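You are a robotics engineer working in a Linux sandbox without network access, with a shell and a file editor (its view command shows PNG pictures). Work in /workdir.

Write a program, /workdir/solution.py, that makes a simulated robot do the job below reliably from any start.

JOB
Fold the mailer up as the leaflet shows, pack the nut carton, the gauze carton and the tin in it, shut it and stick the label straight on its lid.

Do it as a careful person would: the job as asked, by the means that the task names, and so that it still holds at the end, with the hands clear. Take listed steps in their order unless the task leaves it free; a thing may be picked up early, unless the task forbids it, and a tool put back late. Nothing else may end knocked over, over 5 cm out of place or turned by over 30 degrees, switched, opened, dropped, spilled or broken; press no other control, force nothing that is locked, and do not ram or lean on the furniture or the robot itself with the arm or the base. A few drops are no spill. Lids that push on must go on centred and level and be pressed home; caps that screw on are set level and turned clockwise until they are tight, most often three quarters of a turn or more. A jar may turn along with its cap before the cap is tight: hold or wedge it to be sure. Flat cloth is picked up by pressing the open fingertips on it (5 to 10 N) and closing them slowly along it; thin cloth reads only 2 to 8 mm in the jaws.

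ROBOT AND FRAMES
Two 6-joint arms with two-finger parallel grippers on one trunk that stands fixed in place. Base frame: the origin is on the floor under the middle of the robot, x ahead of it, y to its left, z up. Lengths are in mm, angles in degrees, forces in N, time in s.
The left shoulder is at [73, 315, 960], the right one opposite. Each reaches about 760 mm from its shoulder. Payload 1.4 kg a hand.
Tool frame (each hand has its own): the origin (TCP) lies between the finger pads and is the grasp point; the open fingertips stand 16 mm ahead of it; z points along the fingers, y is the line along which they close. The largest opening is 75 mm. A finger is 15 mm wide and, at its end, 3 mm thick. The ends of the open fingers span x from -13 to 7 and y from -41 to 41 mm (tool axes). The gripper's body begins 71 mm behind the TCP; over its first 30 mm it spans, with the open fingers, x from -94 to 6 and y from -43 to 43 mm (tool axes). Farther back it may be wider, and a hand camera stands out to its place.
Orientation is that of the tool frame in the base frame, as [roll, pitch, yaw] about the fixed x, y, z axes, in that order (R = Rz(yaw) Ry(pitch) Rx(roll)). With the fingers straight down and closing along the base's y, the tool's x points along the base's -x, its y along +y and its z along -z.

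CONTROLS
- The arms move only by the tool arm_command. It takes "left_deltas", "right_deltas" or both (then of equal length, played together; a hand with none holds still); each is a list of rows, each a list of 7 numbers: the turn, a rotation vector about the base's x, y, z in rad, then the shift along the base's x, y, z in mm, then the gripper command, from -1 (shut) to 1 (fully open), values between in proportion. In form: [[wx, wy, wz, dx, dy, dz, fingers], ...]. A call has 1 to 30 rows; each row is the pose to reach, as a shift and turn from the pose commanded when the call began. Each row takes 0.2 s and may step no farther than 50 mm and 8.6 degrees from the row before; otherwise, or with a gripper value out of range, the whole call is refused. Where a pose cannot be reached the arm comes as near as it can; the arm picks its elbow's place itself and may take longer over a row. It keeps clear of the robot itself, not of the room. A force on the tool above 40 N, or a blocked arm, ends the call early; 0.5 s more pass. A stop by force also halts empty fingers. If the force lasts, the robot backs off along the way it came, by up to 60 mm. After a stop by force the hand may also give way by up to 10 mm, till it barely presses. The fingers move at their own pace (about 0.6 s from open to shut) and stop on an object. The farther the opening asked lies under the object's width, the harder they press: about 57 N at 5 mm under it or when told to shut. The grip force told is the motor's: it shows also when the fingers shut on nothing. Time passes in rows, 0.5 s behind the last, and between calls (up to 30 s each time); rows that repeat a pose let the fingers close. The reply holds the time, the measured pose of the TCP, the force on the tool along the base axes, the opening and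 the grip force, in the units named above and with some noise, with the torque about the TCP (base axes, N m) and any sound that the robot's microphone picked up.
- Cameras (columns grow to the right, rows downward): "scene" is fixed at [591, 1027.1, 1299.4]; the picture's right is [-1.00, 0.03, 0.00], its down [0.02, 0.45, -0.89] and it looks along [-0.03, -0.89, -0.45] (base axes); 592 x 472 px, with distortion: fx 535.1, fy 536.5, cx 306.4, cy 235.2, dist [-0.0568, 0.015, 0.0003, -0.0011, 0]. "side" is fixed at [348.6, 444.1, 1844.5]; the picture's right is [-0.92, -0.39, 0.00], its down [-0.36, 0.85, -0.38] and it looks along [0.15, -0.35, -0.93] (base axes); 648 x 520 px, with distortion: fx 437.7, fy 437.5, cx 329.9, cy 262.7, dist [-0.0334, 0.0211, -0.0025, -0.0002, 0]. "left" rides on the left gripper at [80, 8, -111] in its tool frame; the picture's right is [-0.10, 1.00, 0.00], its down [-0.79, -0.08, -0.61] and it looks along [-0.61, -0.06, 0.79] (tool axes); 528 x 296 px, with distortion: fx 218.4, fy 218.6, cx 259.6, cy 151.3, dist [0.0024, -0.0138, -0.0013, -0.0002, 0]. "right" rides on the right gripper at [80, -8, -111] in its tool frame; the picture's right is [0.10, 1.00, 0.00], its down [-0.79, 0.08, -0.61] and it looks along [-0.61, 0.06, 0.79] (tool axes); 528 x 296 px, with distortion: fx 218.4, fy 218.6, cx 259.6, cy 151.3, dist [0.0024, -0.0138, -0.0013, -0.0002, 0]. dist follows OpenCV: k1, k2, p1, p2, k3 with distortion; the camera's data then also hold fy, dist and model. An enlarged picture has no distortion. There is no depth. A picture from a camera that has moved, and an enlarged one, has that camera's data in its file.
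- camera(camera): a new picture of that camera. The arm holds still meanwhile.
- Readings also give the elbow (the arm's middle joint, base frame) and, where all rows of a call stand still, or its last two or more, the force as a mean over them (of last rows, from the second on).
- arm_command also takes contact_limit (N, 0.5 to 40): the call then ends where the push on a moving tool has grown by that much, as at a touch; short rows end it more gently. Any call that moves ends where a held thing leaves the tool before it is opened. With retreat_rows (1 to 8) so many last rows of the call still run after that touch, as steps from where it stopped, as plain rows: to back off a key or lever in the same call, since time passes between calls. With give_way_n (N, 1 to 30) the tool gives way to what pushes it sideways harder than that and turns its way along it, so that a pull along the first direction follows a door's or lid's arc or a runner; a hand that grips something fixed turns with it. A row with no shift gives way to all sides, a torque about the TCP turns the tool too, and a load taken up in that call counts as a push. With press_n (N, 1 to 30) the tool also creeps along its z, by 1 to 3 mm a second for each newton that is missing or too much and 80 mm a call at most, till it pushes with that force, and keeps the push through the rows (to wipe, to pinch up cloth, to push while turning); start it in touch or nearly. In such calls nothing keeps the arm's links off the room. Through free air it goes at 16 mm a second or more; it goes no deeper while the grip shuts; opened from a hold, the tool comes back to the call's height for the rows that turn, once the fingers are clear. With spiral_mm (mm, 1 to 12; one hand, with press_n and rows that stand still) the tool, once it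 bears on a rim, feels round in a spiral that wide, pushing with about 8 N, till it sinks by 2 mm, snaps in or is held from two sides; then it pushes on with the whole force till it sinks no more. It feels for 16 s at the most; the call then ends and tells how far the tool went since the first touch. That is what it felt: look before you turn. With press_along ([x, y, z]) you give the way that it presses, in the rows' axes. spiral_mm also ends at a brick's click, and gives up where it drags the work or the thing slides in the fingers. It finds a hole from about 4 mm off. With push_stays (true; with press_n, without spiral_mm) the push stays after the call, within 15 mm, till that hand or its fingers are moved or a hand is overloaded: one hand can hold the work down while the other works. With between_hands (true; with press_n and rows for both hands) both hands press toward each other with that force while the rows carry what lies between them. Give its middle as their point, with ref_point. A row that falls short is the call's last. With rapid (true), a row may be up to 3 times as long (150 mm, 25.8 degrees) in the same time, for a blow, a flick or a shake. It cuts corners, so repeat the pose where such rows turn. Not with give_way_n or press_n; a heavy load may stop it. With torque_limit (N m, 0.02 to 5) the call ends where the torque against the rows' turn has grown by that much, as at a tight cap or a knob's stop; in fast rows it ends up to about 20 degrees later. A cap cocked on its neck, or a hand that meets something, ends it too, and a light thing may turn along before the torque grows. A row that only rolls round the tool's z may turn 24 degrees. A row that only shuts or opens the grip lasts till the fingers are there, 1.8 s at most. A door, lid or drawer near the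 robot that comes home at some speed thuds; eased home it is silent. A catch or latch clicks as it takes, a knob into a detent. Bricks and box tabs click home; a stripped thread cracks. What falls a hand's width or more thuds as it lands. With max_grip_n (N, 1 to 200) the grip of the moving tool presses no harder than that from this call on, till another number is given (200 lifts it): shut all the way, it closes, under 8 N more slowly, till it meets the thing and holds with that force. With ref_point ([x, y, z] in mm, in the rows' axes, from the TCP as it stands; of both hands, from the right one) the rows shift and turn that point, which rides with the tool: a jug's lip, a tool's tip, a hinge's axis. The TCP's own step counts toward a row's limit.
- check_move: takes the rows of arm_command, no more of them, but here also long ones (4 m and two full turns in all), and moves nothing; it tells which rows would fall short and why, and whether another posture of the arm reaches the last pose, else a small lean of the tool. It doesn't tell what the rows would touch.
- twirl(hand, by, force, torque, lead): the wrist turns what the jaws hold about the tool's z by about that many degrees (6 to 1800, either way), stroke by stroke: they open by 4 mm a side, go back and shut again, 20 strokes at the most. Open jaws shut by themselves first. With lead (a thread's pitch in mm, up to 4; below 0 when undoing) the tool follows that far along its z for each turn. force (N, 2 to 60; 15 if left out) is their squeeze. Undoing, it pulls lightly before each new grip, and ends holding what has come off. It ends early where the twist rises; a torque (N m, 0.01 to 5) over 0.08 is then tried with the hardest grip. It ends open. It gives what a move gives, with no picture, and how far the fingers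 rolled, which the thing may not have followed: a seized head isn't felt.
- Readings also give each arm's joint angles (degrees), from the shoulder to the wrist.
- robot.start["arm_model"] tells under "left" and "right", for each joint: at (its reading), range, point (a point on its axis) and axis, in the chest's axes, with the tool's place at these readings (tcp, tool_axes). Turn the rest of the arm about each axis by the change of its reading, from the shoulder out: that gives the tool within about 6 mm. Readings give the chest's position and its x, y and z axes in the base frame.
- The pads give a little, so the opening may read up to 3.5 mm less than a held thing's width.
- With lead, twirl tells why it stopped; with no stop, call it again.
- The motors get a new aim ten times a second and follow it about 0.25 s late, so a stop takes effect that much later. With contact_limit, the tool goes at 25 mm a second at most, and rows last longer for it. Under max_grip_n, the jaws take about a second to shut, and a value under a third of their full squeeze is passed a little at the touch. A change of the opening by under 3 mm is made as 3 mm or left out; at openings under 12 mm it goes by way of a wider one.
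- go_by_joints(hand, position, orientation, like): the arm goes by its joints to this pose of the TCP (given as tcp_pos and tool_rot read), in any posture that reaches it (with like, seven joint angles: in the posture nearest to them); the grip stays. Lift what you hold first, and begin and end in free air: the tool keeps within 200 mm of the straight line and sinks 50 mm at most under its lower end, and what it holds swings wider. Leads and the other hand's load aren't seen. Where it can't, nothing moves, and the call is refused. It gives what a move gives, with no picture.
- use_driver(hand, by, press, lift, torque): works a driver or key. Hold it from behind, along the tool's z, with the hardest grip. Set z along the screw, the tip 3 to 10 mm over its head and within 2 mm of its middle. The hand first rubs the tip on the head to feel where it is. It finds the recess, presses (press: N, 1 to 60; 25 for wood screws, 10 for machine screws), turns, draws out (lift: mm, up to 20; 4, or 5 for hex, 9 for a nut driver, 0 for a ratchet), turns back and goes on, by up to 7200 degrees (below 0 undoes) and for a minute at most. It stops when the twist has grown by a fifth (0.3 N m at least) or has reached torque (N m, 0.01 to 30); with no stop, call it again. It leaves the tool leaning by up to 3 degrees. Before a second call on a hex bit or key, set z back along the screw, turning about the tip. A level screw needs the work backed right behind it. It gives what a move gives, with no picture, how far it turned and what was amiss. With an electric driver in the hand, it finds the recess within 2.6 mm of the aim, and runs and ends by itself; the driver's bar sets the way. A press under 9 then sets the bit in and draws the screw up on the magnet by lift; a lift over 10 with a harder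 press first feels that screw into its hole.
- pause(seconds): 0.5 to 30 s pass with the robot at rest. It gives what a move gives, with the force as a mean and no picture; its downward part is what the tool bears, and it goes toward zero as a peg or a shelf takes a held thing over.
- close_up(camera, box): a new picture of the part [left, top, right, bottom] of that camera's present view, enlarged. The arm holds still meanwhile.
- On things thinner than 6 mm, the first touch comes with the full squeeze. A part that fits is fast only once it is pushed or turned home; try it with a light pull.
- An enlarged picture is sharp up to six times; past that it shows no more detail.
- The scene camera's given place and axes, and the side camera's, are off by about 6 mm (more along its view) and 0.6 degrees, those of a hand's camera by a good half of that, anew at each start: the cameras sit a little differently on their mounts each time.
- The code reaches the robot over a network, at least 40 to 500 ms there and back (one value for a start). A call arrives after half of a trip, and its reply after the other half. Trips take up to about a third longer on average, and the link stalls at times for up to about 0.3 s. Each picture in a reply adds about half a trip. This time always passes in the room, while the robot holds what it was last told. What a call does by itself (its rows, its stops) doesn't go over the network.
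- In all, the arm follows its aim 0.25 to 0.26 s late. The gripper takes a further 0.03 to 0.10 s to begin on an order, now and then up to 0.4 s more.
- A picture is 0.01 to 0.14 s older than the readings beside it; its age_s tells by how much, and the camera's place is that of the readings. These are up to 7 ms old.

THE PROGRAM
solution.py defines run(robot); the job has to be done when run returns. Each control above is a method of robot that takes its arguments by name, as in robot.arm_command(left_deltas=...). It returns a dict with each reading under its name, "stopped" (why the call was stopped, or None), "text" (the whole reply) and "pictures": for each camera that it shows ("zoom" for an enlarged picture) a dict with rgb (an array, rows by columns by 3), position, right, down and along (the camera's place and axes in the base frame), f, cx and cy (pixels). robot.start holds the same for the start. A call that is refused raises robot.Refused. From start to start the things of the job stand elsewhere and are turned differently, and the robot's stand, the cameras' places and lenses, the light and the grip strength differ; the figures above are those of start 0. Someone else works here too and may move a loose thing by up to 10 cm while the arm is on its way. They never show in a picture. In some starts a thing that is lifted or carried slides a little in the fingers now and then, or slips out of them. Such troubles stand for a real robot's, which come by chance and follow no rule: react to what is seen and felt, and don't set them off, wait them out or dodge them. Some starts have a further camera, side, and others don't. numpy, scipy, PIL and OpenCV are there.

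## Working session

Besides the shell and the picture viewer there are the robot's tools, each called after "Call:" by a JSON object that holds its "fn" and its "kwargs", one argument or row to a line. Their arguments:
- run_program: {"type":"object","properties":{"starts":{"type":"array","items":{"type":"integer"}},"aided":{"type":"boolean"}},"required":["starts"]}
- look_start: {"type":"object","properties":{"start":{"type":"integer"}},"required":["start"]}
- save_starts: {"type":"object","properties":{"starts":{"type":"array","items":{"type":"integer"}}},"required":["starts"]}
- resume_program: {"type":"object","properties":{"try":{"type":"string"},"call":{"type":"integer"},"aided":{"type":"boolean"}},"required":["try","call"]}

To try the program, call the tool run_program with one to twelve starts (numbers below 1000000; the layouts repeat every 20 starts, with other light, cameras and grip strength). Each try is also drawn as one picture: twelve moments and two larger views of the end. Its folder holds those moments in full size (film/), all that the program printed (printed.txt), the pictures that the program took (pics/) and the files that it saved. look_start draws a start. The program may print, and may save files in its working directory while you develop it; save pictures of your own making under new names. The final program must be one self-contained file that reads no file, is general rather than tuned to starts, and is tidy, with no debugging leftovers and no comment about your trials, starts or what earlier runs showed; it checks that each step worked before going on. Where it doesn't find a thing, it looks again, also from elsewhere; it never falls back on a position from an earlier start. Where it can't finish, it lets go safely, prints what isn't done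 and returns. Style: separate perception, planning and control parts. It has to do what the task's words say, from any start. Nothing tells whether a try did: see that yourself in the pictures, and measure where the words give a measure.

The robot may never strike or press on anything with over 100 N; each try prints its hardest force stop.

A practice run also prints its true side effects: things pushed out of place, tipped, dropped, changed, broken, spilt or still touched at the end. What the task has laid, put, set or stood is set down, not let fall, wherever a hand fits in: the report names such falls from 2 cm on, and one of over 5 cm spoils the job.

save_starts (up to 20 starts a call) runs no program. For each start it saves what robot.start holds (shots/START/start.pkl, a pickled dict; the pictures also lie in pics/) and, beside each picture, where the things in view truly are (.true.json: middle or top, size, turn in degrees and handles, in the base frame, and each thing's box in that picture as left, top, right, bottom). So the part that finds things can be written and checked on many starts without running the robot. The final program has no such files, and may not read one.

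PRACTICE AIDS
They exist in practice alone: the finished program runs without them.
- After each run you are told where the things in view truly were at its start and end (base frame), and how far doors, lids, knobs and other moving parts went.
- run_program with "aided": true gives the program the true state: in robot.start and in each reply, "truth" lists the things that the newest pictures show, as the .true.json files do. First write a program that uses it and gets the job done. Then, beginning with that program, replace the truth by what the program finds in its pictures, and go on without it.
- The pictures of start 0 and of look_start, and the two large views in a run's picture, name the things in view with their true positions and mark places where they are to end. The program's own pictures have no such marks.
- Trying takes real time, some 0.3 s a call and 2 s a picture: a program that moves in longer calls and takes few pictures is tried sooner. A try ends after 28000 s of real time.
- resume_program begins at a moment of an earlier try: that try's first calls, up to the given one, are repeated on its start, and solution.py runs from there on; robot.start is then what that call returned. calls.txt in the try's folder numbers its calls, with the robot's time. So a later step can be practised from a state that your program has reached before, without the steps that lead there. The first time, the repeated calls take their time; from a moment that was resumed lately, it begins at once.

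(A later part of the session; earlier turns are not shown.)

```bash
cd /workdir && cp -r src tools/src_093 && python3 - <<'E'
exec(open('/tmp/sub.py').read())
sub('plan','''    panels that the fingers are meant to touch; alone, if the other hand has left by then; snug, by how much the
    usual margins are cut."""

    def __init__(self, pose, gap=None, push=(0, 0, 0), folds=None, touch=(), alone=False, snug=0):
        self.pose, self.gap, self.push = pose, gap, vec(*push)
''','''    panels that the fingers are meant to touch; alone, if the other hand has left by then; snug, by how much the
    usual margins are cut; awkward, what the pose costs in itself."""

    def __init__(self, pose, gap=None, push=(0, 0, 0), folds=None, touch=(), alone=False, snug=0, awkward=0):
        self.pose, self.gap, self.push, self.awkward = pose, gap, vec(*push), awkward
''')
sub('plan','''        cost, tight = np.inf if slack < 0 else max(0, 1 - slack / 8) ** 2, 0.0
''','''        cost, tight = np.inf if slack < 0 else max(0, 1 - slack / 8) ** 2 + sum(g.awkward for g in goals), 0.0
''')
sub('plan','''        goal = Goal(pose, 0, force * F[:3, 2], {name: a}, (name,))
''','''        local = apply(inverse(F) @ pose, FINGER_POINTS)
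        levers = k * (local[(off_outline(name, local) <= 0) & (local[:, 2] > -1), 0] - PANELS[name][1][0])
        goal = Goal(pose, 0, force * F[:3, 2], {name: a}, (name,), awkward=max(0, np.interp(a, (15, 45), (36, 30)) - levers.min(initial=50)) / 3)
''')
E
./mk.sh < /tmp/full.py; grep -B3 -m1 '^front_earL' runs/093_start83/log.txt | cut -c1-80; cat > /tmp/earb.py <<'E'
import re,sys
def before(run,name):
    t=open(f'runs/{run}/log.txt').read();i=t.index('\n'+name+' ');return re.findall(r'look\d+',t[:i])[-1]
def plan(run,name,v=True):
    w,p,vs,d=state(run,before(run,name),'build_left_side');h='left' if name[-1]=='L' else 'right'
    po=[v for v in vs if v.postures][-1].postures
    other=p.arm_cloud(OTHER[h],w.tool(po[OTHER[h]]),0);t=time.time()
    c,work=p.choose(h,*turning(w,name,151),other);print(run,name,round(c,2),round(time.time()-t,1),'s',[(contact(w,g.pose,name,h) or (0,0,0))[1:3] for g in work[2:-5]])
    if v: show(w,work,name,h)
E
cat tools/st.py /tmp/ear.py /tmp/earb.py - > b.py <<'E'
plan('093_start81','front_earL');plan('093_start83','front_earR');plan('093_start83','back_earL',0);plan('093_start83','back_earR',0);plan('093_start83','wingL',0);plan('093_start83','wingR',0)
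E
python3 b.py
```

```text
   near 0.57/209
grip 2.5 r[43. -57.9 40. ] e[-1.4 -0.1 -1.1] F[-2. 2. -0.] M[0. -2. 2.] 0 0 B=79
look17 fit 0.59 0s [370. -40. -89.] F=88 | [0. 0.] 0
front_earL l[-119.9 -58.9 35. ] e[-5.3 4.7 -1.1] F[-0. -5. 2.] M[1. -2. 1.] -1 0
093_start81 front_earL 0.3 0.2 s [(39, 58), (42, 55), (44, 55), (34, 56), (34, 56), (34, 56), (32, 36), (34, 36), (33, 36), (31, 62), (34, 59), (33, 56)]
-9 tip [-128.  -90.   90.] z [ 0.37 -0.   -0.93] x [-0.91  0.21 -0.36] None [None, None]
-9 tip [-109.  -82.   39.] z [ 0.37 -0.   -0.93] x [-0.91  0.21 -0.36] (-30, 42, 56, 30) [(-40, 45, 54, 37), (-49, 49, 51, 45)]
-9 tip [-111.  -68.   39.] z [ 0.37 -0.   -0.93] x [-0.91  0.21 -0.36] (-9, 39, 58, 20) [(-21, 39, 58, 25), (-32, 42, 56, 32)]
6 tip [-114.  -58.   39.] z [ 0.51 -0.   -0.86] x [-0.84  0.21 -0.5 ] (6, 42, 55, 22) [(-5, 44, 54, 25), (-15, 46, 54, 30)]
20 tip [-114.  -51.   39.] z [ 0.51 -0.15 -0.85] x [-0.76  0.38 -0.53] (20, 44, 55, 23) [(9, 45, 53, 26), (0, 47, 53, 31)]
35 tip [-116.  -41.   35.] z [ 0.64 -0.15 -0.76] x [-0.74  0.16 -0.65] (35, 34, 56, 30) [(21, 35, 56, 33), (10, 40, 54, 36)]
49 tip [-111.  -34.   35.] z [ 0.64 -0.15 -0.76] x [-0.74  0.16 -0.65] (49, 34, 56, 29) [(36, 35, 56, 32), (24, 38, 56, 36)]
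64 tip [-104.  -29.   35.] z [ 0.64 -0.15 -0.76] x [-0.74  0.16 -0.65] (64, 34, 56, 28) [(51, 36, 56, 30), (39, 39, 56, 34)]
78 tip [-97. -25.  35.] z [ 0.64 -0.15 -0.76] x [-0.74  0.16 -0.65] (78, 32, 36, 28) [(64, 37, 56, 31), (53, 40, 56, 34)]
93 tip [-89. -21.  35.] z [ 0.64 -0.15 -0.76] x [-0.74  0.16 -0.65] (93, 34, 36, 29) [(80, 35, 36, 31), (68, 38, 36, 35)]
107 tip [-80. -20.  35.] z [ 0.64 -0.15 -0.76] x [-0.74  0.16 -0.65] (107, 33, 36, 30) [(95, 38, 36, 32), (83, 41, 36, 36)]
122 tip [-75. -19.  36.] z [ 0.51 -0.   -0.86] x [-0.84  0.21 -0.5 ] (122, 31, 62, 26) [(107, 32, 62, 31), (95, 45, 54, 36)]
136 tip [-67. -23.  36.] z [ 0.51 -0.   -0.86] x [-0.84  0.21 -0.5 ] (136, 34, 59, 23) [(123, 35, 59, 28), (111, 38, 57, 37)]
151 tip [-57. -33.  35.] z [ 0.64 -0.15 -0.76] x [-0.74  0.16 -0.65] (151, 33, 56, 18) [(139, 37, 36, 25), (127, 40, 36, 32)]
130 tip [-70. -20.  36.] z [ 0.51 -0.   -0.86] x [-0.84  0.21 -0.5 ] (130, 32, 62, 24) [(116, 34, 59, 31), (104, 37, 59, 37)]
110 tip [-82. -19.  35.] z [ 0.51 -0.   -0.86] x [-0.86  0.   -0.51] (110, 32, 62, 28) [(96, 34, 60, 33), (84, 45, 54, 37)]
90 tip [-93. -22.  35.] z [ 0.51 -0.   -0.86] x [-0.84 -0.21 -0.5 ] (90, 32, 62, 31) [(76, 42, 55, 33), (66, 44, 55, 37)]
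90 tip [-107.  -22.   35.] z [ 0.51 -0.   -0.86] x [-0.84 -0.21 -0.5 ] (68, 44, 55, 36) [(59, 47, 53, 40), (50, 49, 52, 45)]
90 tip [-143.  -22.   83.] z [ 0.51 -0.   -0.86] x [-0.84 -0.21 -0.5 ] None [None, None]
093_start83 front_earR 0.41 0.2 s [(38, 58), (44, 55), (44, 55), (32, 61), (34, 59), (31, 36), (32, 36), (34, 36), (33, 36), (35, 36), (36, 36), (36, 36)]
-8 tip [129. -88.  90.] z [-0.37 -0.   -0.93] x [ 0.91  0.21 -0.36] None [None, None]
-8 tip [109. -80.  39.] z [-0.37 -0.   -0.93] x [ 0.91  0.21 -0.36] (-28, 41, 56, 30) [(-38, 45, 54, 36), (-47, 49, 51, 43)]
-8 tip [111. -66.  39.] z [-0.37 -0.   -0.93] x [ 0.91  0.21 -0.36] (-8, 38, 58, 19) [(-19, 39, 58, 24), (-30, 42, 56, 31)]
7 tip [115. -59.  39.] z [-0.51 -0.15 -0.85] x [ 0.83  0.18 -0.53] (7, 44, 55, 23) [(-4, 44, 54, 26), (-14, 46, 54, 31)]
21 tip [114. -49.  39.] z [-0.51 -0.15 -0.85] x [ 0.76  0.38 -0.53] (21, 44, 55, 23) [(11, 45, 53, 26), (1, 47, 53, 30)]
36 tip [119. -44.  35.] z [-0.49 -0.31 -0.81] x [ 0.82  0.15 -0.55] (36, 32, 61, 31) [(21, 35, 60, 34), (8, 39, 58, 37)]
50 tip [115. -36.  35.] z [-0.49 -0.31 -0.81] x [ 0.82  0.15 -0.55] (50, 34, 59, 30) [(37, 35, 59, 34), (24, 38, 56, 38)]
64 tip [104. -28.  34.] z [-0.64 -0.15 -0.76] x [ 0.74  0.16 -0.65] (64, 31, 36, 28) [(51, 35, 56, 30), (39, 38, 56, 34)]
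79 tip [ 97. -24.  34.] z [-0.64 -0.15 -0.76] x [ 0.74  0.16 -0.65] (79, 32, 36, 28) [(65, 34, 36, 31), (53, 40, 56, 34)]
93 tip [ 89. -21.  34.] z [-0.64 -0.15 -0.76] x [ 0.74  0.16 -0.65] (93, 34, 36, 28) [(80, 36, 36, 31), (68, 38, 36, 35)]
108 tip [ 79. -20.  34.] z [-0.75 -0.14 -0.65] x [ 0.63  0.14 -0.76] (108, 33, 36, 29) [(95, 38, 36, 33), (84, 41, 36, 37)]
122 tip [ 71. -21.  34.] z [-0.75 -0.14 -0.65] x [ 0.63  0.14 -0.76] (122, 35, 36, 27) [(109, 36, 36, 33), (98, 43, 36, 37)]
137 tip [ 63. -25.  34.] z [-0.75 -0.14 -0.65] x [ 0.63  0.14 -0.76] (137, 36, 36, 22) [(124, 37, 36, 28), (113, 40, 36, 36)]
151 tip [ 57. -33.  34.] z [-0.75 -0.14 -0.65] x [ 0.66 -0.07 -0.75] (151, 36, 36, 14) [(139, 38, 36, 22), (127, 40, 36, 31)]
130 tip [ 66. -23.  34.] z [-0.75 -0.   -0.66] x [ 0.66  0.   -0.75] (130, 36, 36, 20) [(118, 37, 36, 27), (106, 40, 36, 35)]
110 tip [ 78. -20.  34.] z [-0.75 -0.   -0.66] x [ 0.66  0.   -0.75] (110, 34, 36, 27) [(97, 35, 36, 32), (85, 42, 36, 36)]
90 tip [ 90. -21.  34.] z [-0.75 -0.   -0.66] x [ 0.66  0.   -0.75] (90, 35, 36, 29) [(77, 36, 36, 32), (65, 39, 36, 35)]
90 tip [104. -21.  34.] z [-0.75 -0.   -0.66] x [ 0.66  0.   -0.75] (68, 38, 36, 34) [(58, 42, 36, 39), (50, 47, 36, 44)]
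90 tip [153. -21.  70.] z [-0.75 -0.   -0.66] x [ 0.66  0.   -0.75] None [None, None]
093_start83 back_earL 0.63 0.8 s [(44, 55), (45, 54), (44, 53), (47, 50), (31, 36), (32, 36), (33, 35), (33, 37), (34, 37), (36, 36), (37, 37), (38, 37)]
093_start83 back_earR 0.88 1.8 s [(44, 55), (45, 54), (49, 52), (31, 36), (32, 36), (30, 37), (32, 37), (34, 36), (35, 36), (34, 38), (36, 37), (36, 37)]
093_start83 wingL 0.24 0.1 s [(50, 146), (51, 146), (53, 146), (46, 132), (48, 132), (50, 132), (50, 133), (52, 132), (53, 133), (51, 129), (52, 130), (52, 130)]
093_start83 wingR 0.29 0.1 s [(53, 141), (48, 147), (53, 146), (53, 143), (47, 132), (49, 132), (52, 132), (51, 132), (53, 134), (53, 140), (53, 139), (53, 138)]
```

```bash
cd /workdir && python3 - <<'E'
exec(open('/tmp/sub.py').read())
sub('plan','(local[:, 2] > -1), 0]','(local[:, 2] > -3), 0]')
sub('plan','max(0, np.interp(a, (15, 45), (36, 30)) - levers.min(initial=50)) / 3)','(28 - levers.min(initial=28)) / 3 * (a < 115))')
E
./mk.sh < /tmp/full.py; python3 b.py
```

```text
093_start81 front_earL 0.3 0.1 s [(39, 58), (38, 58), (39, 57), (29, 63), (30, 63), (30, 63), (32, 62), (34, 36), (33, 36), (28, 64), (30, 63), (33, 56)]
-9 tip [-128.  -90.   90.] z [ 0.37 -0.   -0.93] x [-0.91  0.21 -0.36] None [None, None]
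-9 tip [-109.  -82.   39.] z [ 0.37 -0.   -0.93] x [-0.91  0.21 -0.36] (-30, 42, 56, 30) [(-40, 45, 54, 37), (-49, 49, 51, 45)]
-9 tip [-111.  -68.   39.] z [ 0.37 -0.   -0.93] x [-0.91  0.21 -0.36] (-9, 39, 58, 20) [(-21, 39, 58, 25), (-32, 42, 56, 32)]
6 tip [-113.  -59.   39.] z [ 0.37 -0.   -0.93] x [-0.85  0.41 -0.34] (6, 38, 58, 19) [(-6, 40, 56, 24), (-17, 42, 56, 30)]
20 tip [-114.  -53.   39.] z [ 0.37 -0.16 -0.92] x [-0.72  0.58 -0.39] (20, 39, 57, 20) [(9, 40, 57, 24), (-2, 43, 55, 31)]
35 tip [-116.  -40.   35.] z [ 0.51 -0.15 -0.85] x [-0.76  0.38 -0.53] (35, 29, 63, 28) [(22, 49, 45, 30), (12, 48, 47, 34)]
49 tip [-112.  -33.   35.] z [ 0.51 -0.15 -0.85] x [-0.76  0.38 -0.53] (49, 30, 63, 28) [(34, 31, 62, 31), (22, 48, 46, 35)]
64 tip [-106.  -28.   35.] z [ 0.51 -0.15 -0.85] x [-0.76  0.38 -0.53] (64, 30, 63, 25) [(49, 32, 62, 30), (36, 35, 56, 35)]
78 tip [-99. -24.  35.] z [ 0.51 -0.15 -0.85] x [-0.76  0.38 -0.53] (78, 32, 62, 24) [(64, 33, 56, 28), (52, 37, 56, 34)]
93 tip [-89. -21.  35.] z [ 0.64 -0.15 -0.76] x [-0.68  0.36 -0.64] (93, 34, 36, 26) [(79, 35, 36, 29), (68, 38, 36, 34)]
107 tip [-80. -20.  35.] z [ 0.64 -0.15 -0.76] x [-0.74  0.16 -0.65] (107, 33, 36, 30) [(95, 38, 36, 32), (83, 41, 36, 36)]
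122 tip [-72. -21.  35.] z [ 0.64 -0.   -0.77] x [-0.75  0.21 -0.63] (122, 28, 64, 22) [(108, 36, 36, 29), (97, 43, 37, 34)]
136 tip [-65. -24.  35.] z [ 0.64 -0.   -0.77] x [-0.75  0.21 -0.63] (136, 30, 63, 20) [(121, 33, 56, 25), (110, 41, 36, 34)]
151 tip [-57. -33.  35.] z [ 0.64 -0.15 -0.76] x [-0.74  0.16 -0.65] (151, 33, 56, 18) [(139, 37, 36, 25), (127, 40, 36, 32)]
130 tip [-68. -22.  35.] z [ 0.64 -0.   -0.77] x [-0.75  0.21 -0.63] (130, 30, 63, 22) [(115, 37, 36, 27), (104, 40, 36, 35)]
110 tip [-78. -20.  35.] z [ 0.64 -0.15 -0.76] x [-0.74  0.16 -0.65] (110, 33, 36, 30) [(97, 38, 36, 33), (86, 41, 36, 36)]
90 tip [-91. -22.  35.] z [ 0.64 -0.15 -0.76] x [-0.74  0.16 -0.65] (90, 34, 36, 29) [(77, 35, 36, 31), (65, 41, 56, 35)]
90 tip [-105.  -22.   35.] z [ 0.64 -0.15 -0.76] x [-0.74  0.16 -0.65] (68, 37, 36, 34) [(58, 44, 54, 39), (50, 48, 48, 44)]
90 tip [-148.  -14.   76.] z [ 0.64 -0.15 -0.76] x [-0.74  0.16 -0.65] None [None, None]
093_start83 front_earR 0.39 0.2 s [(38, 58), (38, 58), (39, 58), (29, 57), (31, 36), (31, 36), (32, 36), (34, 36), (36, 37), (34, 36), (21, 65), (27, 64)]
-8 tip [129. -88.  90.] z [-0.37 -0.   -0.93] x [ 0.91  0.21 -0.36] None [None, None]
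-8 tip [109. -80.  39.] z [-0.37 -0.   -0.93] x [ 0.91  0.21 -0.36] (-28, 41, 56, 30) [(-38, 45, 54, 36), (-47, 49, 51, 43)]
-8 tip [111. -66.  39.] z [-0.37 -0.   -0.93] x [ 0.91  0.21 -0.36] (-8, 38, 58, 19) [(-19, 39, 58, 24), (-30, 42, 56, 31)]
7 tip [113. -57.  39.] z [-0.37 -0.   -0.93] x [ 0.85  0.41 -0.34] (7, 38, 58, 18) [(-5, 40, 56, 24), (-16, 42, 56, 30)]
21 tip [114. -51.  39.] z [-0.37 -0.16 -0.92] x [ 0.72  0.58 -0.39] (21, 39, 58, 19) [(9, 40, 56, 24), (-2, 43, 54, 30)]
36 tip [115. -38.  35.] z [-0.51 -0.15 -0.85] x [ 0.76  0.38 -0.53] (36, 29, 57, 28) [(23, 49, 46, 30), (13, 48, 47, 34)]
50 tip [110. -31.  34.] z [-0.64 -0.15 -0.76] x [ 0.68  0.36 -0.64] (50, 31, 36, 29) [(35, 32, 36, 32), (24, 49, 37, 35)]
64 tip [104. -27.  34.] z [-0.64 -0.15 -0.76] x [ 0.68  0.36 -0.64] (64, 31, 36, 28) [(50, 32, 36, 31), (37, 35, 36, 35)]
79 tip [ 97. -23.  34.] z [-0.64 -0.15 -0.76] x [ 0.68  0.36 -0.64] (79, 32, 36, 26) [(65, 33, 36, 30), (52, 36, 36, 35)]
93 tip [ 89. -20.  34.] z [-0.64 -0.15 -0.76] x [ 0.68  0.36 -0.64] (93, 34, 36, 25) [(80, 35, 36, 28), (68, 38, 36, 34)]
108 tip [ 79. -19.  34.] z [-0.75 -0.14 -0.65] x [ 0.58  0.34 -0.74] (108, 36, 37, 24) [(95, 37, 37, 29), (84, 40, 37, 35)]
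122 tip [ 70. -20.  34.] z [-0.75 -0.14 -0.65] x [ 0.58  0.34 -0.74] (122, 34, 36, 24) [(109, 39, 37, 28), (98, 42, 37, 34)]
137 tip [ 64. -23.  35.] z [-0.75 -0.   -0.66] x [ 0.6   0.41 -0.69] (137, 21, 65, 14) [(121, 37, 36, 21), (110, 41, 36, 28)]
151 tip [ 60. -25.  35.] z [-0.64 -0.   -0.77] x [ 0.7   0.41 -0.58] (151, 27, 64, 15) [(134, 29, 63, 21), (121, 33, 61, 30)]
130 tip [ 69. -20.  35.] z [-0.64 -0.   -0.77] x [ 0.7   0.41 -0.58] (130, 23, 66, 20) [(112, 38, 36, 25), (102, 45, 37, 31)]
110 tip [ 78. -19.  34.] z [-0.75 -0.14 -0.65] x [ 0.58  0.34 -0.74] (110, 32, 36, 24) [(98, 38, 37, 29), (86, 40, 37, 34)]
90 tip [ 90. -21.  34.] z [-0.75 -0.14 -0.65] x [ 0.58  0.34 -0.74] (90, 33, 37, 27) [(77, 35, 37, 31), (65, 38, 37, 35)]
90 tip [104. -21.  34.] z [-0.75 -0.14 -0.65] x [ 0.58  0.34 -0.74] (67, 37, 37, 34) [(57, 41, 37, 39), (48, 46, 37, 44)]
90 tip [153. -13.  69.] z [-0.75 -0.14 -0.65] x [ 0.58  0.34 -0.74] None [None, None]
093_start83 back_earL 0.6 0.8 s [(44, 55), (43, 53), (44, 53), (47, 50), (31, 36), (32, 36), (33, 35), (33, 37), (34, 37), (36, 36), (37, 37), (38, 37)]
093_start83 back_earR 0.9 1.8 s [(44, 55), (40, 50), (31, 36), (31, 36), (31, 36), (32, 35), (32, 37), (33, 36), (35, 36), (38, 35), (36, 37), (36, 37)]
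093_start83 wingL 0.24 0.1 s [(50, 146), (51, 146), (53, 146), (46, 132), (48, 132), (50, 132), (50, 133), (52, 132), (53, 133), (51, 129), (52, 130), (52, 130)]
093_start83 wingR 0.29 0.1 s [(53, 141), (48, 147), (53, 146), (53, 143), (47, 132), (49, 132), (52, 132), (51, 132), (53, 134), (53, 140), (53, 139), (53, 138)]
```

```bash
cd /workdir && python3 - <<'E'
exec(open('/tmp/sub.py').read())
sub('plan','(28 - levers.min(initial=28)) / 3 * (a < 115))','(29 - levers.min(initial=29)) / 3)')
sub('plan','''    """The shut fingertips take an ear or a wing round its upright crease and ease it back."""''','''    """The shut fingertips take an ear or a wing round its upright crease, which they keep well away from, and ease it back."""''')
sub('job','''        self.trace('peak', hand)
        rig.move({hand: work[top + 1:]}, speed=8)
        self.world.expect(name, 0.59 * work[top].folds[name], 10)
''','''        self.trace('peak', hand)
        reached = min(work[:top + 1], key=lambda goal: np.linalg.norm(apply(goal.pose, TIP) - rig.tip(hand)) - 8 * (goal is work[top]))
        rig.move({hand: work[top + 1:]}, speed=8)
        self.world.expect(name, 0.59 * reached.folds[name], 10)
''')
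put('job','build_side','''    def build_side(self, hand, tag, place):
        """The back wall is held while its ear is folded, unless the other side already braces it."""
        def fold_ears():
            self.fold_in(hand, 'back_ear' + tag, 153, front if self.world.locked else back)
            self.fold_in(hand, 'front_ear' + tag, 151, front)
            front()

        front = partial(self.keep_wall, OTHER[hand], 'front', place, dict(roll=-14 * ACROSS[tag]))
        back = partial(self.keep_wall, OTHER[hand], 'back', place)
        self.until(self.past('outer' + tag, 30), 'the side flap does not rise', *[partial(self.raise_flap, hand, tag)] * 4, ready=fold_ears)
        self.until(lambda: 'outer' + tag in self.world.locked, 'the side wall does not click home',
                   *[partial(self.roll, hand, tag)] * 4, ready=back)
''')
E
./mk.sh < /tmp/full.py; grep -A16 'def build_side' src/job.py | tail -5; ./lg.sh 093_start96 pack_items | tail -22; for s in 83 85 88 89 91 95 97 98 92 84; do echo "$s: $(grep -h 'seen ' runs/093_start$s/log.txt | sed -E 's/ [lr]\[.*//;s/seen//' | tr -s ' ' | tr '\n' ' ')"; done; grep -h 'FAILED' runs/093*/log.txt | cut -c1-70
```

```text
    def build_left_side(self):
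        self.build_side('left', 'L', self.home)
        self.world.lock('tilt', 0, 0.5)
        self.free_hands()
grip 47.3 l[-24.1 -17.7 91.6] e[4.1 4.7 4.9] F[1. 0. 1.] M[-2. 4. 1.] 1 0
grip 47.3 l[26.5 -17.5 4.8] e[2.5 1.5 1.7] F[-4. -3. 2.] M[-1. 2. 1.] 1 0
look28 fit 0.58 0s [379.  88. -90.] | [0. 1.] 0
   shows tin (array([ 25.5, -14.5]), 0) 0.77
   located nut carton [ 2.2 -4.9  0. ] 0
   FAILED no clear pose for the left hand
look29 fit 0.58 0s [379.  88. -90.] | [-0.  1.] 0
   located nut carton [ 2.2 -4.9  0. ] -1
   FAILED no clear pose for the left hand
look30 fit 0.58 0s [379.  88. -90.] | [-0.  1.] 0
   located nut carton [ 2.7 -4.9  0. ] -1
   FAILED no clear pose for the left hand
look31 fit 0.58 0s [379.  88. -90.] | [0. 1.] 0
   located nut carton [-0.9 -3.8  0. ] -1
   FAILED no clear pose for the right hand
look32 fit 0.58 1s [379.  89. -90.] | [0. 1.] 0
   located nut carton [ 3.2 -5.8  0. ] 0
   FAILED no clear pose for the left hand
look33 fit 0.58 0s [379.  89. -90.] | [0. 1.] 0
   shows nut carton False 0.0
   shows nut carton False 0.01
EXC Failed('the nut carton is not packed (no clear pose for the left hand)') pack_items:2651 pack_item:2643 until:2431
83:  [0. 2. 0.] 0.3  [-1. -1. 0.] 0.71  [ 2. -2. 0.] 1.1  [ 0.5 -2.5 0. ] 0.56 
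85:  [-0. -2. 0.] 0.57  [ 2. -0.5 0. ] 0.78  [1.5 1.5 0. ] 0.78  [ 0. -0.5 0. ] 0.59 
88:  [-0.5 -2.5 0. ] 0.78  [ 3. -0.5 0. ] 0.8  [-0.5 -1.5 0. ] 0.65  [-7. 18.5 0. ] 0.28  [-4.5 15. 0. ] 0.32 
89:  [-1. 0.5 0. ] 0.51  [ 0. -0. 0.] 0.3  [15.5 47. 0. ] 0.77  [ 0. -1. 0.] 0.72  [-1. 0. 0.] 0.59  [ 2. -2.5 0. ] 0.52 
91:  [ 0. -2. 0.] 0.53  [1. 0. 0.] 0.77  [0.5 1. 0. ] 0.63  [0.5 9.5 0. ] 0.53 
95:  [-1. -1. 0.] 0.35  [1.5 0. 0. ] 0.77  [ 1. -1. 0.] 0.94  [-0.5 0.5 0. ] 0.7  [0. 4.5 0. ] 0.44 
97:  [ 0. -1.5 0. ] 0.69  [0.5 1.5 0. ] 0.73  [ 0. -1. 0.] 0.72  [-5.5 11.5 0. ] 0.4  [-5.5 8.5 0. ] 0.44 
98:  [ 0.5 -0.5 0. ] 0.45  [0.5 0.5 0. ] 0.71  [0.5 2. 0. ] 0.69  [-3. 3.5 0. ] 0.35 
92:  [3. 3. 0.] 0.71  [ 0.5 -1. 0. ] 0.82  [-2. -0.5 0. ] 0.63  [-1. 2.5 0. ] 0.3  [2. 4.5 0. ] 0.5 
84:  [ 0. -2.5 0. ] 0.62  [-0.5 2.5 0. ] 0.7  [0. 0.5 0. ] 0.6  [1.5 7. 0. ] 0.42 
   FAILED the mailer has been moved
   FAILED the label has been moved
   FAILED stopped in row 29 (left hand): the held thing left the tool;
   FAILED the tin has been moved
   FAILED the mailer has been moved
   FAILED no clear way for the right hand
   FAILED stopped in row 5 (left hand): the held thing left the tool; 
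   FAILED no clear pose for the left hand
   FAILED no clear pose for the left hand
   FAILED no clear pose for the left hand
   FAILED no clear pose for the right hand
   FAILED no clear pose for the left hand
   FAILED the label has been moved
```

```bash
cd /workdir && nproc && cat tools/st.py /tmp/ear.py /tmp/earb.py - > b.py <<'E'
from multiprocessing import Pool
import io,contextlib
def one(a):
    run,name=a
    w,p,vs,d=state(run,before(run,name),'build_left_side');h='left' if name[-1]=='L' else 'right'
    po=[v for v in vs if v.postures][-1].postures
    other=p.arm_cloud(OTHER[h],w.tool(po[OTHER[h]]),0);t=time.process_time()
    try: c,work=p.choose(h,*turning(w,name,151),other)
    except Failed as f: return 'FAIL'
    return '%.1f/%.0fs/%d'%(c,time.process_time()-t,min((contact(w,g.pose,name,h) or (0,0,0))[1] for g in work[2:-5]))
runs=sorted(r[5:] for r in glob.glob('runs/09[23]_*') if r[-2:] not in ('81','75'))
names='back_earL','front_earL','back_earR','front_earR'
with Pool(4) as P: R=P.map(one,list(product(runs,names)))
for i,r in enumerate(runs): print(r,*R[4*i:4*i+4])
E
OMP_NUM_THREADS=1 timeout 550 python3 b.py
```

```text
2
092_start60 0.5/0s/31 0.2/0s/31 1.0/3s/30 0.4/0s/30
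092_start62 0.4/0s/31 0.2/0s/31 0.9/2s/30 0.5/0s/28
092_start64 0.4/0s/31 0.3/0s/30 0.9/2s/30 0.5/0s/28
092_start66 0.8/1s/31 0.2/0s/29 1.0/4s/30 0.4/0s/29
092_start67 0.6/0s/31 0.4/0s/29 0.9/2s/31 0.5/0s/29
092_start69 0.8/1s/31 0.2/0s/31 0.8/2s/31 0.4/0s/30
092_start70 0.4/0s/31 0.3/0s/30 1.3/5s/30 0.5/0s/28
092_start72 0.6/1s/31 0.3/0s/30 0.6/1s/31 0.4/0s/30
092_start73 0.6/0s/31 0.3/0s/31 0.9/2s/31 0.3/0s/31
092_start74 0.8/1s/31 0.3/0s/29 0.9/3s/32 0.4/0s/32
092_start79 0.4/0s/31 0.2/0s/31 0.8/1s/30 0.6/0s/30
093_start83 0.7/1s/31 0.3/0s/30 1.0/2s/31 0.5/0s/29
093_start84 0.6/0s/31 0.3/0s/29 1.0/3s/30 0.5/0s/28
093_start85 0.6/1s/31 0.2/0s/31 0.9/2s/31 0.4/0s/29
093_start88 0.6/1s/31 0.2/0s/31 0.9/1s/30 0.5/0s/30
093_start89 0.7/1s/31 0.2/0s/31 0.7/1s/31 0.2/0s/31
093_start91 0.8/1s/31 0.2/0s/29 0.7/1s/31 0.3/0s/31
093_start92 0.6/1s/31 0.3/0s/30 0.9/2s/30 0.2/0s/31
093_start95 0.4/0s/31 0.3/0s/29 0.9/2s/32 0.6/0s/28
093_start96 1.0/4s/30 0.2/0s/29 1.1/5s/30 0.5/0s/28
093_start97 0.8/1s/31 0.3/0s/29 1.0/3s/30 0.4/0s/28
093_start98 0.7/1s/31 0.2/0s/31 1.0/3s/30 0.5/0s/29
```

```bash
cd /workdir && grep -l 'no clear way' runs/09[23]*/log.txt; grep -h -B5 -A7 'no clear way' runs/093*/log.txt | cut -c1-150; cat tools/st.py - > b.py <<'E'
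w,p,vs,d=state('093_start96','look28','pack_items')
pose=flat_frame(407,302,-18);pose[2,3]=750
o,path=packing(w,'nut carton',pose)
print(p.choose('left',o,path,parked(p,'right'))[0])
for k in range(-32,33,8):
    try: print(k,p.choose('left',[a for a in o if a[-1]==k],path,parked(p,'right'))[0])
    except Failed: print(k,'fail')
E
python3 b.py
```

```text
runs/093_start91/log.txt
== stick_label 2403s cpu 100s
   located label [-0.1 -7.4  0. ] -1
   seen [0.5 9.5 0. ] 0.53
   near 0.60/120
   label [-0.5  1.5] 1.0 0.63
   FAILED no clear way for the right hand
look39 fit 0.58 0s [396.   8. -79.] | [2. 1.] 0
   shows peeled label (array([15.5,  1. ]), 0) 0.81
   near 0.59/160
pressing l[12.9 -21.3 69.6] e[2.1 -0.7 1.4] F[-1. -2. 10.] M[-1. 17. 1.] 1 0 lid=92 tuck=88
   near 0.58/46
pressing l[13.9 32.7 71.8] e[1.1 1.3 -0.8] F[-2. -1. 11.] M[-1. 17. 1.] 1 0
   near 0.50/132
3.6192749173547307
  why left z [ 0.2  0.5 -0.8] x [-0.2 -0.8 -0.6] [joint,self,room,arms] [ 36.  21. -12.  21.] at [8 0 8 0] of 9 q [ 32.3  24.5 136.7 -14.1  99.1  13.7]
     gap 61 {'front': (8, -9), 'lid': (7, -5), 'front_earL': (7, -9), 'outerL': (7, -10), 'topL': (7, -12), 'innerL': (7, -12), 'wingL': (8, -1)}
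  why left z [ 0.2  0.5 -0.8] x [-0.2 -0.8 -0.6] [joint,self,room,arms] [ 36.  21. -12.  21.] at [8 0 8 0] of 9 q [ 32.3  24.5 136.7 -14.1  99.1  13.7]
     gap 61 {'front': (8, -9), 'lid': (7, -5), 'front_earL': (7, -9), 'outerL': (7, -10), 'topL': (7, -12), 'innerL': (7, -12), 'wingL': (8, -1)}
-32 fail
  why left z [-0.6  0.5 -0.6] x [ 0.5 -0.4 -0.8] [joint,self,room,arms] [ 32.   4. -13.   4.] at [2 2 8 2] of 9 q [ 17.   25.7 140.2 -12.6 134.   54.1]
     gap 58 {'front': (8, -10), 'lid': (7, -2), 'front_earL': (7, -11), 'outerL': (8, -10), 'topL': (7, -13), 'innerL': (7, -13), 'wingL': (7, -2)}
  why left z [ 0.1  0.6 -0.8] x [-0.2 -0.8 -0.6] [joint,self,room,arms] [ 34.  21. -13.  21.] at [8 0 8 0] of 9 q [ 33.5  24.3 138.2 -16.6 102.5  17.8]
     gap 58 {'front': (8, -10), 'lid': (7, -2), 'front_earL': (7, -11), 'outerL': (8, -10), 'topL': (7, -13), 'innerL': (7, -13), 'wingL': (7, -2)}
-24 fail
  why left z [ 0.1  0.6 -0.8] x [-0.1 -0.8 -0.6] [joint,self,room,arms] [ 37.  21. -11.  21.] at [8 0 8 0] of 9 q [ 33.8  24.9 135.5 -11.6 104.1  21.9]
     gap 55 {'front': (8, -7), 'lid': (7, -3), 'front_earL': (7, -8), 'outerL': (8, -6), 'topL': (7, -10), 'innerL': (7, -11), 'wingL': (7, -2)}
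  why left z [ 0.1  0.6 -0.8] x [-0.1 -0.8 -0.6] [joint,self,room,arms] [ 37.  21. -11.  21.] at [8 0 8 0] of 9 q [ 33.8  24.9 135.5 -11.6 104.1  21.9]
     gap 55 {'front': (8, -7), 'lid': (7, -3), 'front_earL': (7, -8), 'outerL': (8, -6), 'topL': (7, -10), 'innerL': (7, -11), 'wingL': (7, -2)}
-16 fail
-8 11.66601243849028
0 3.6192749173547307
8 3.6769926176760253
16 6.193236869292092
24 13.583618756383103
32 17.969647622004796
```

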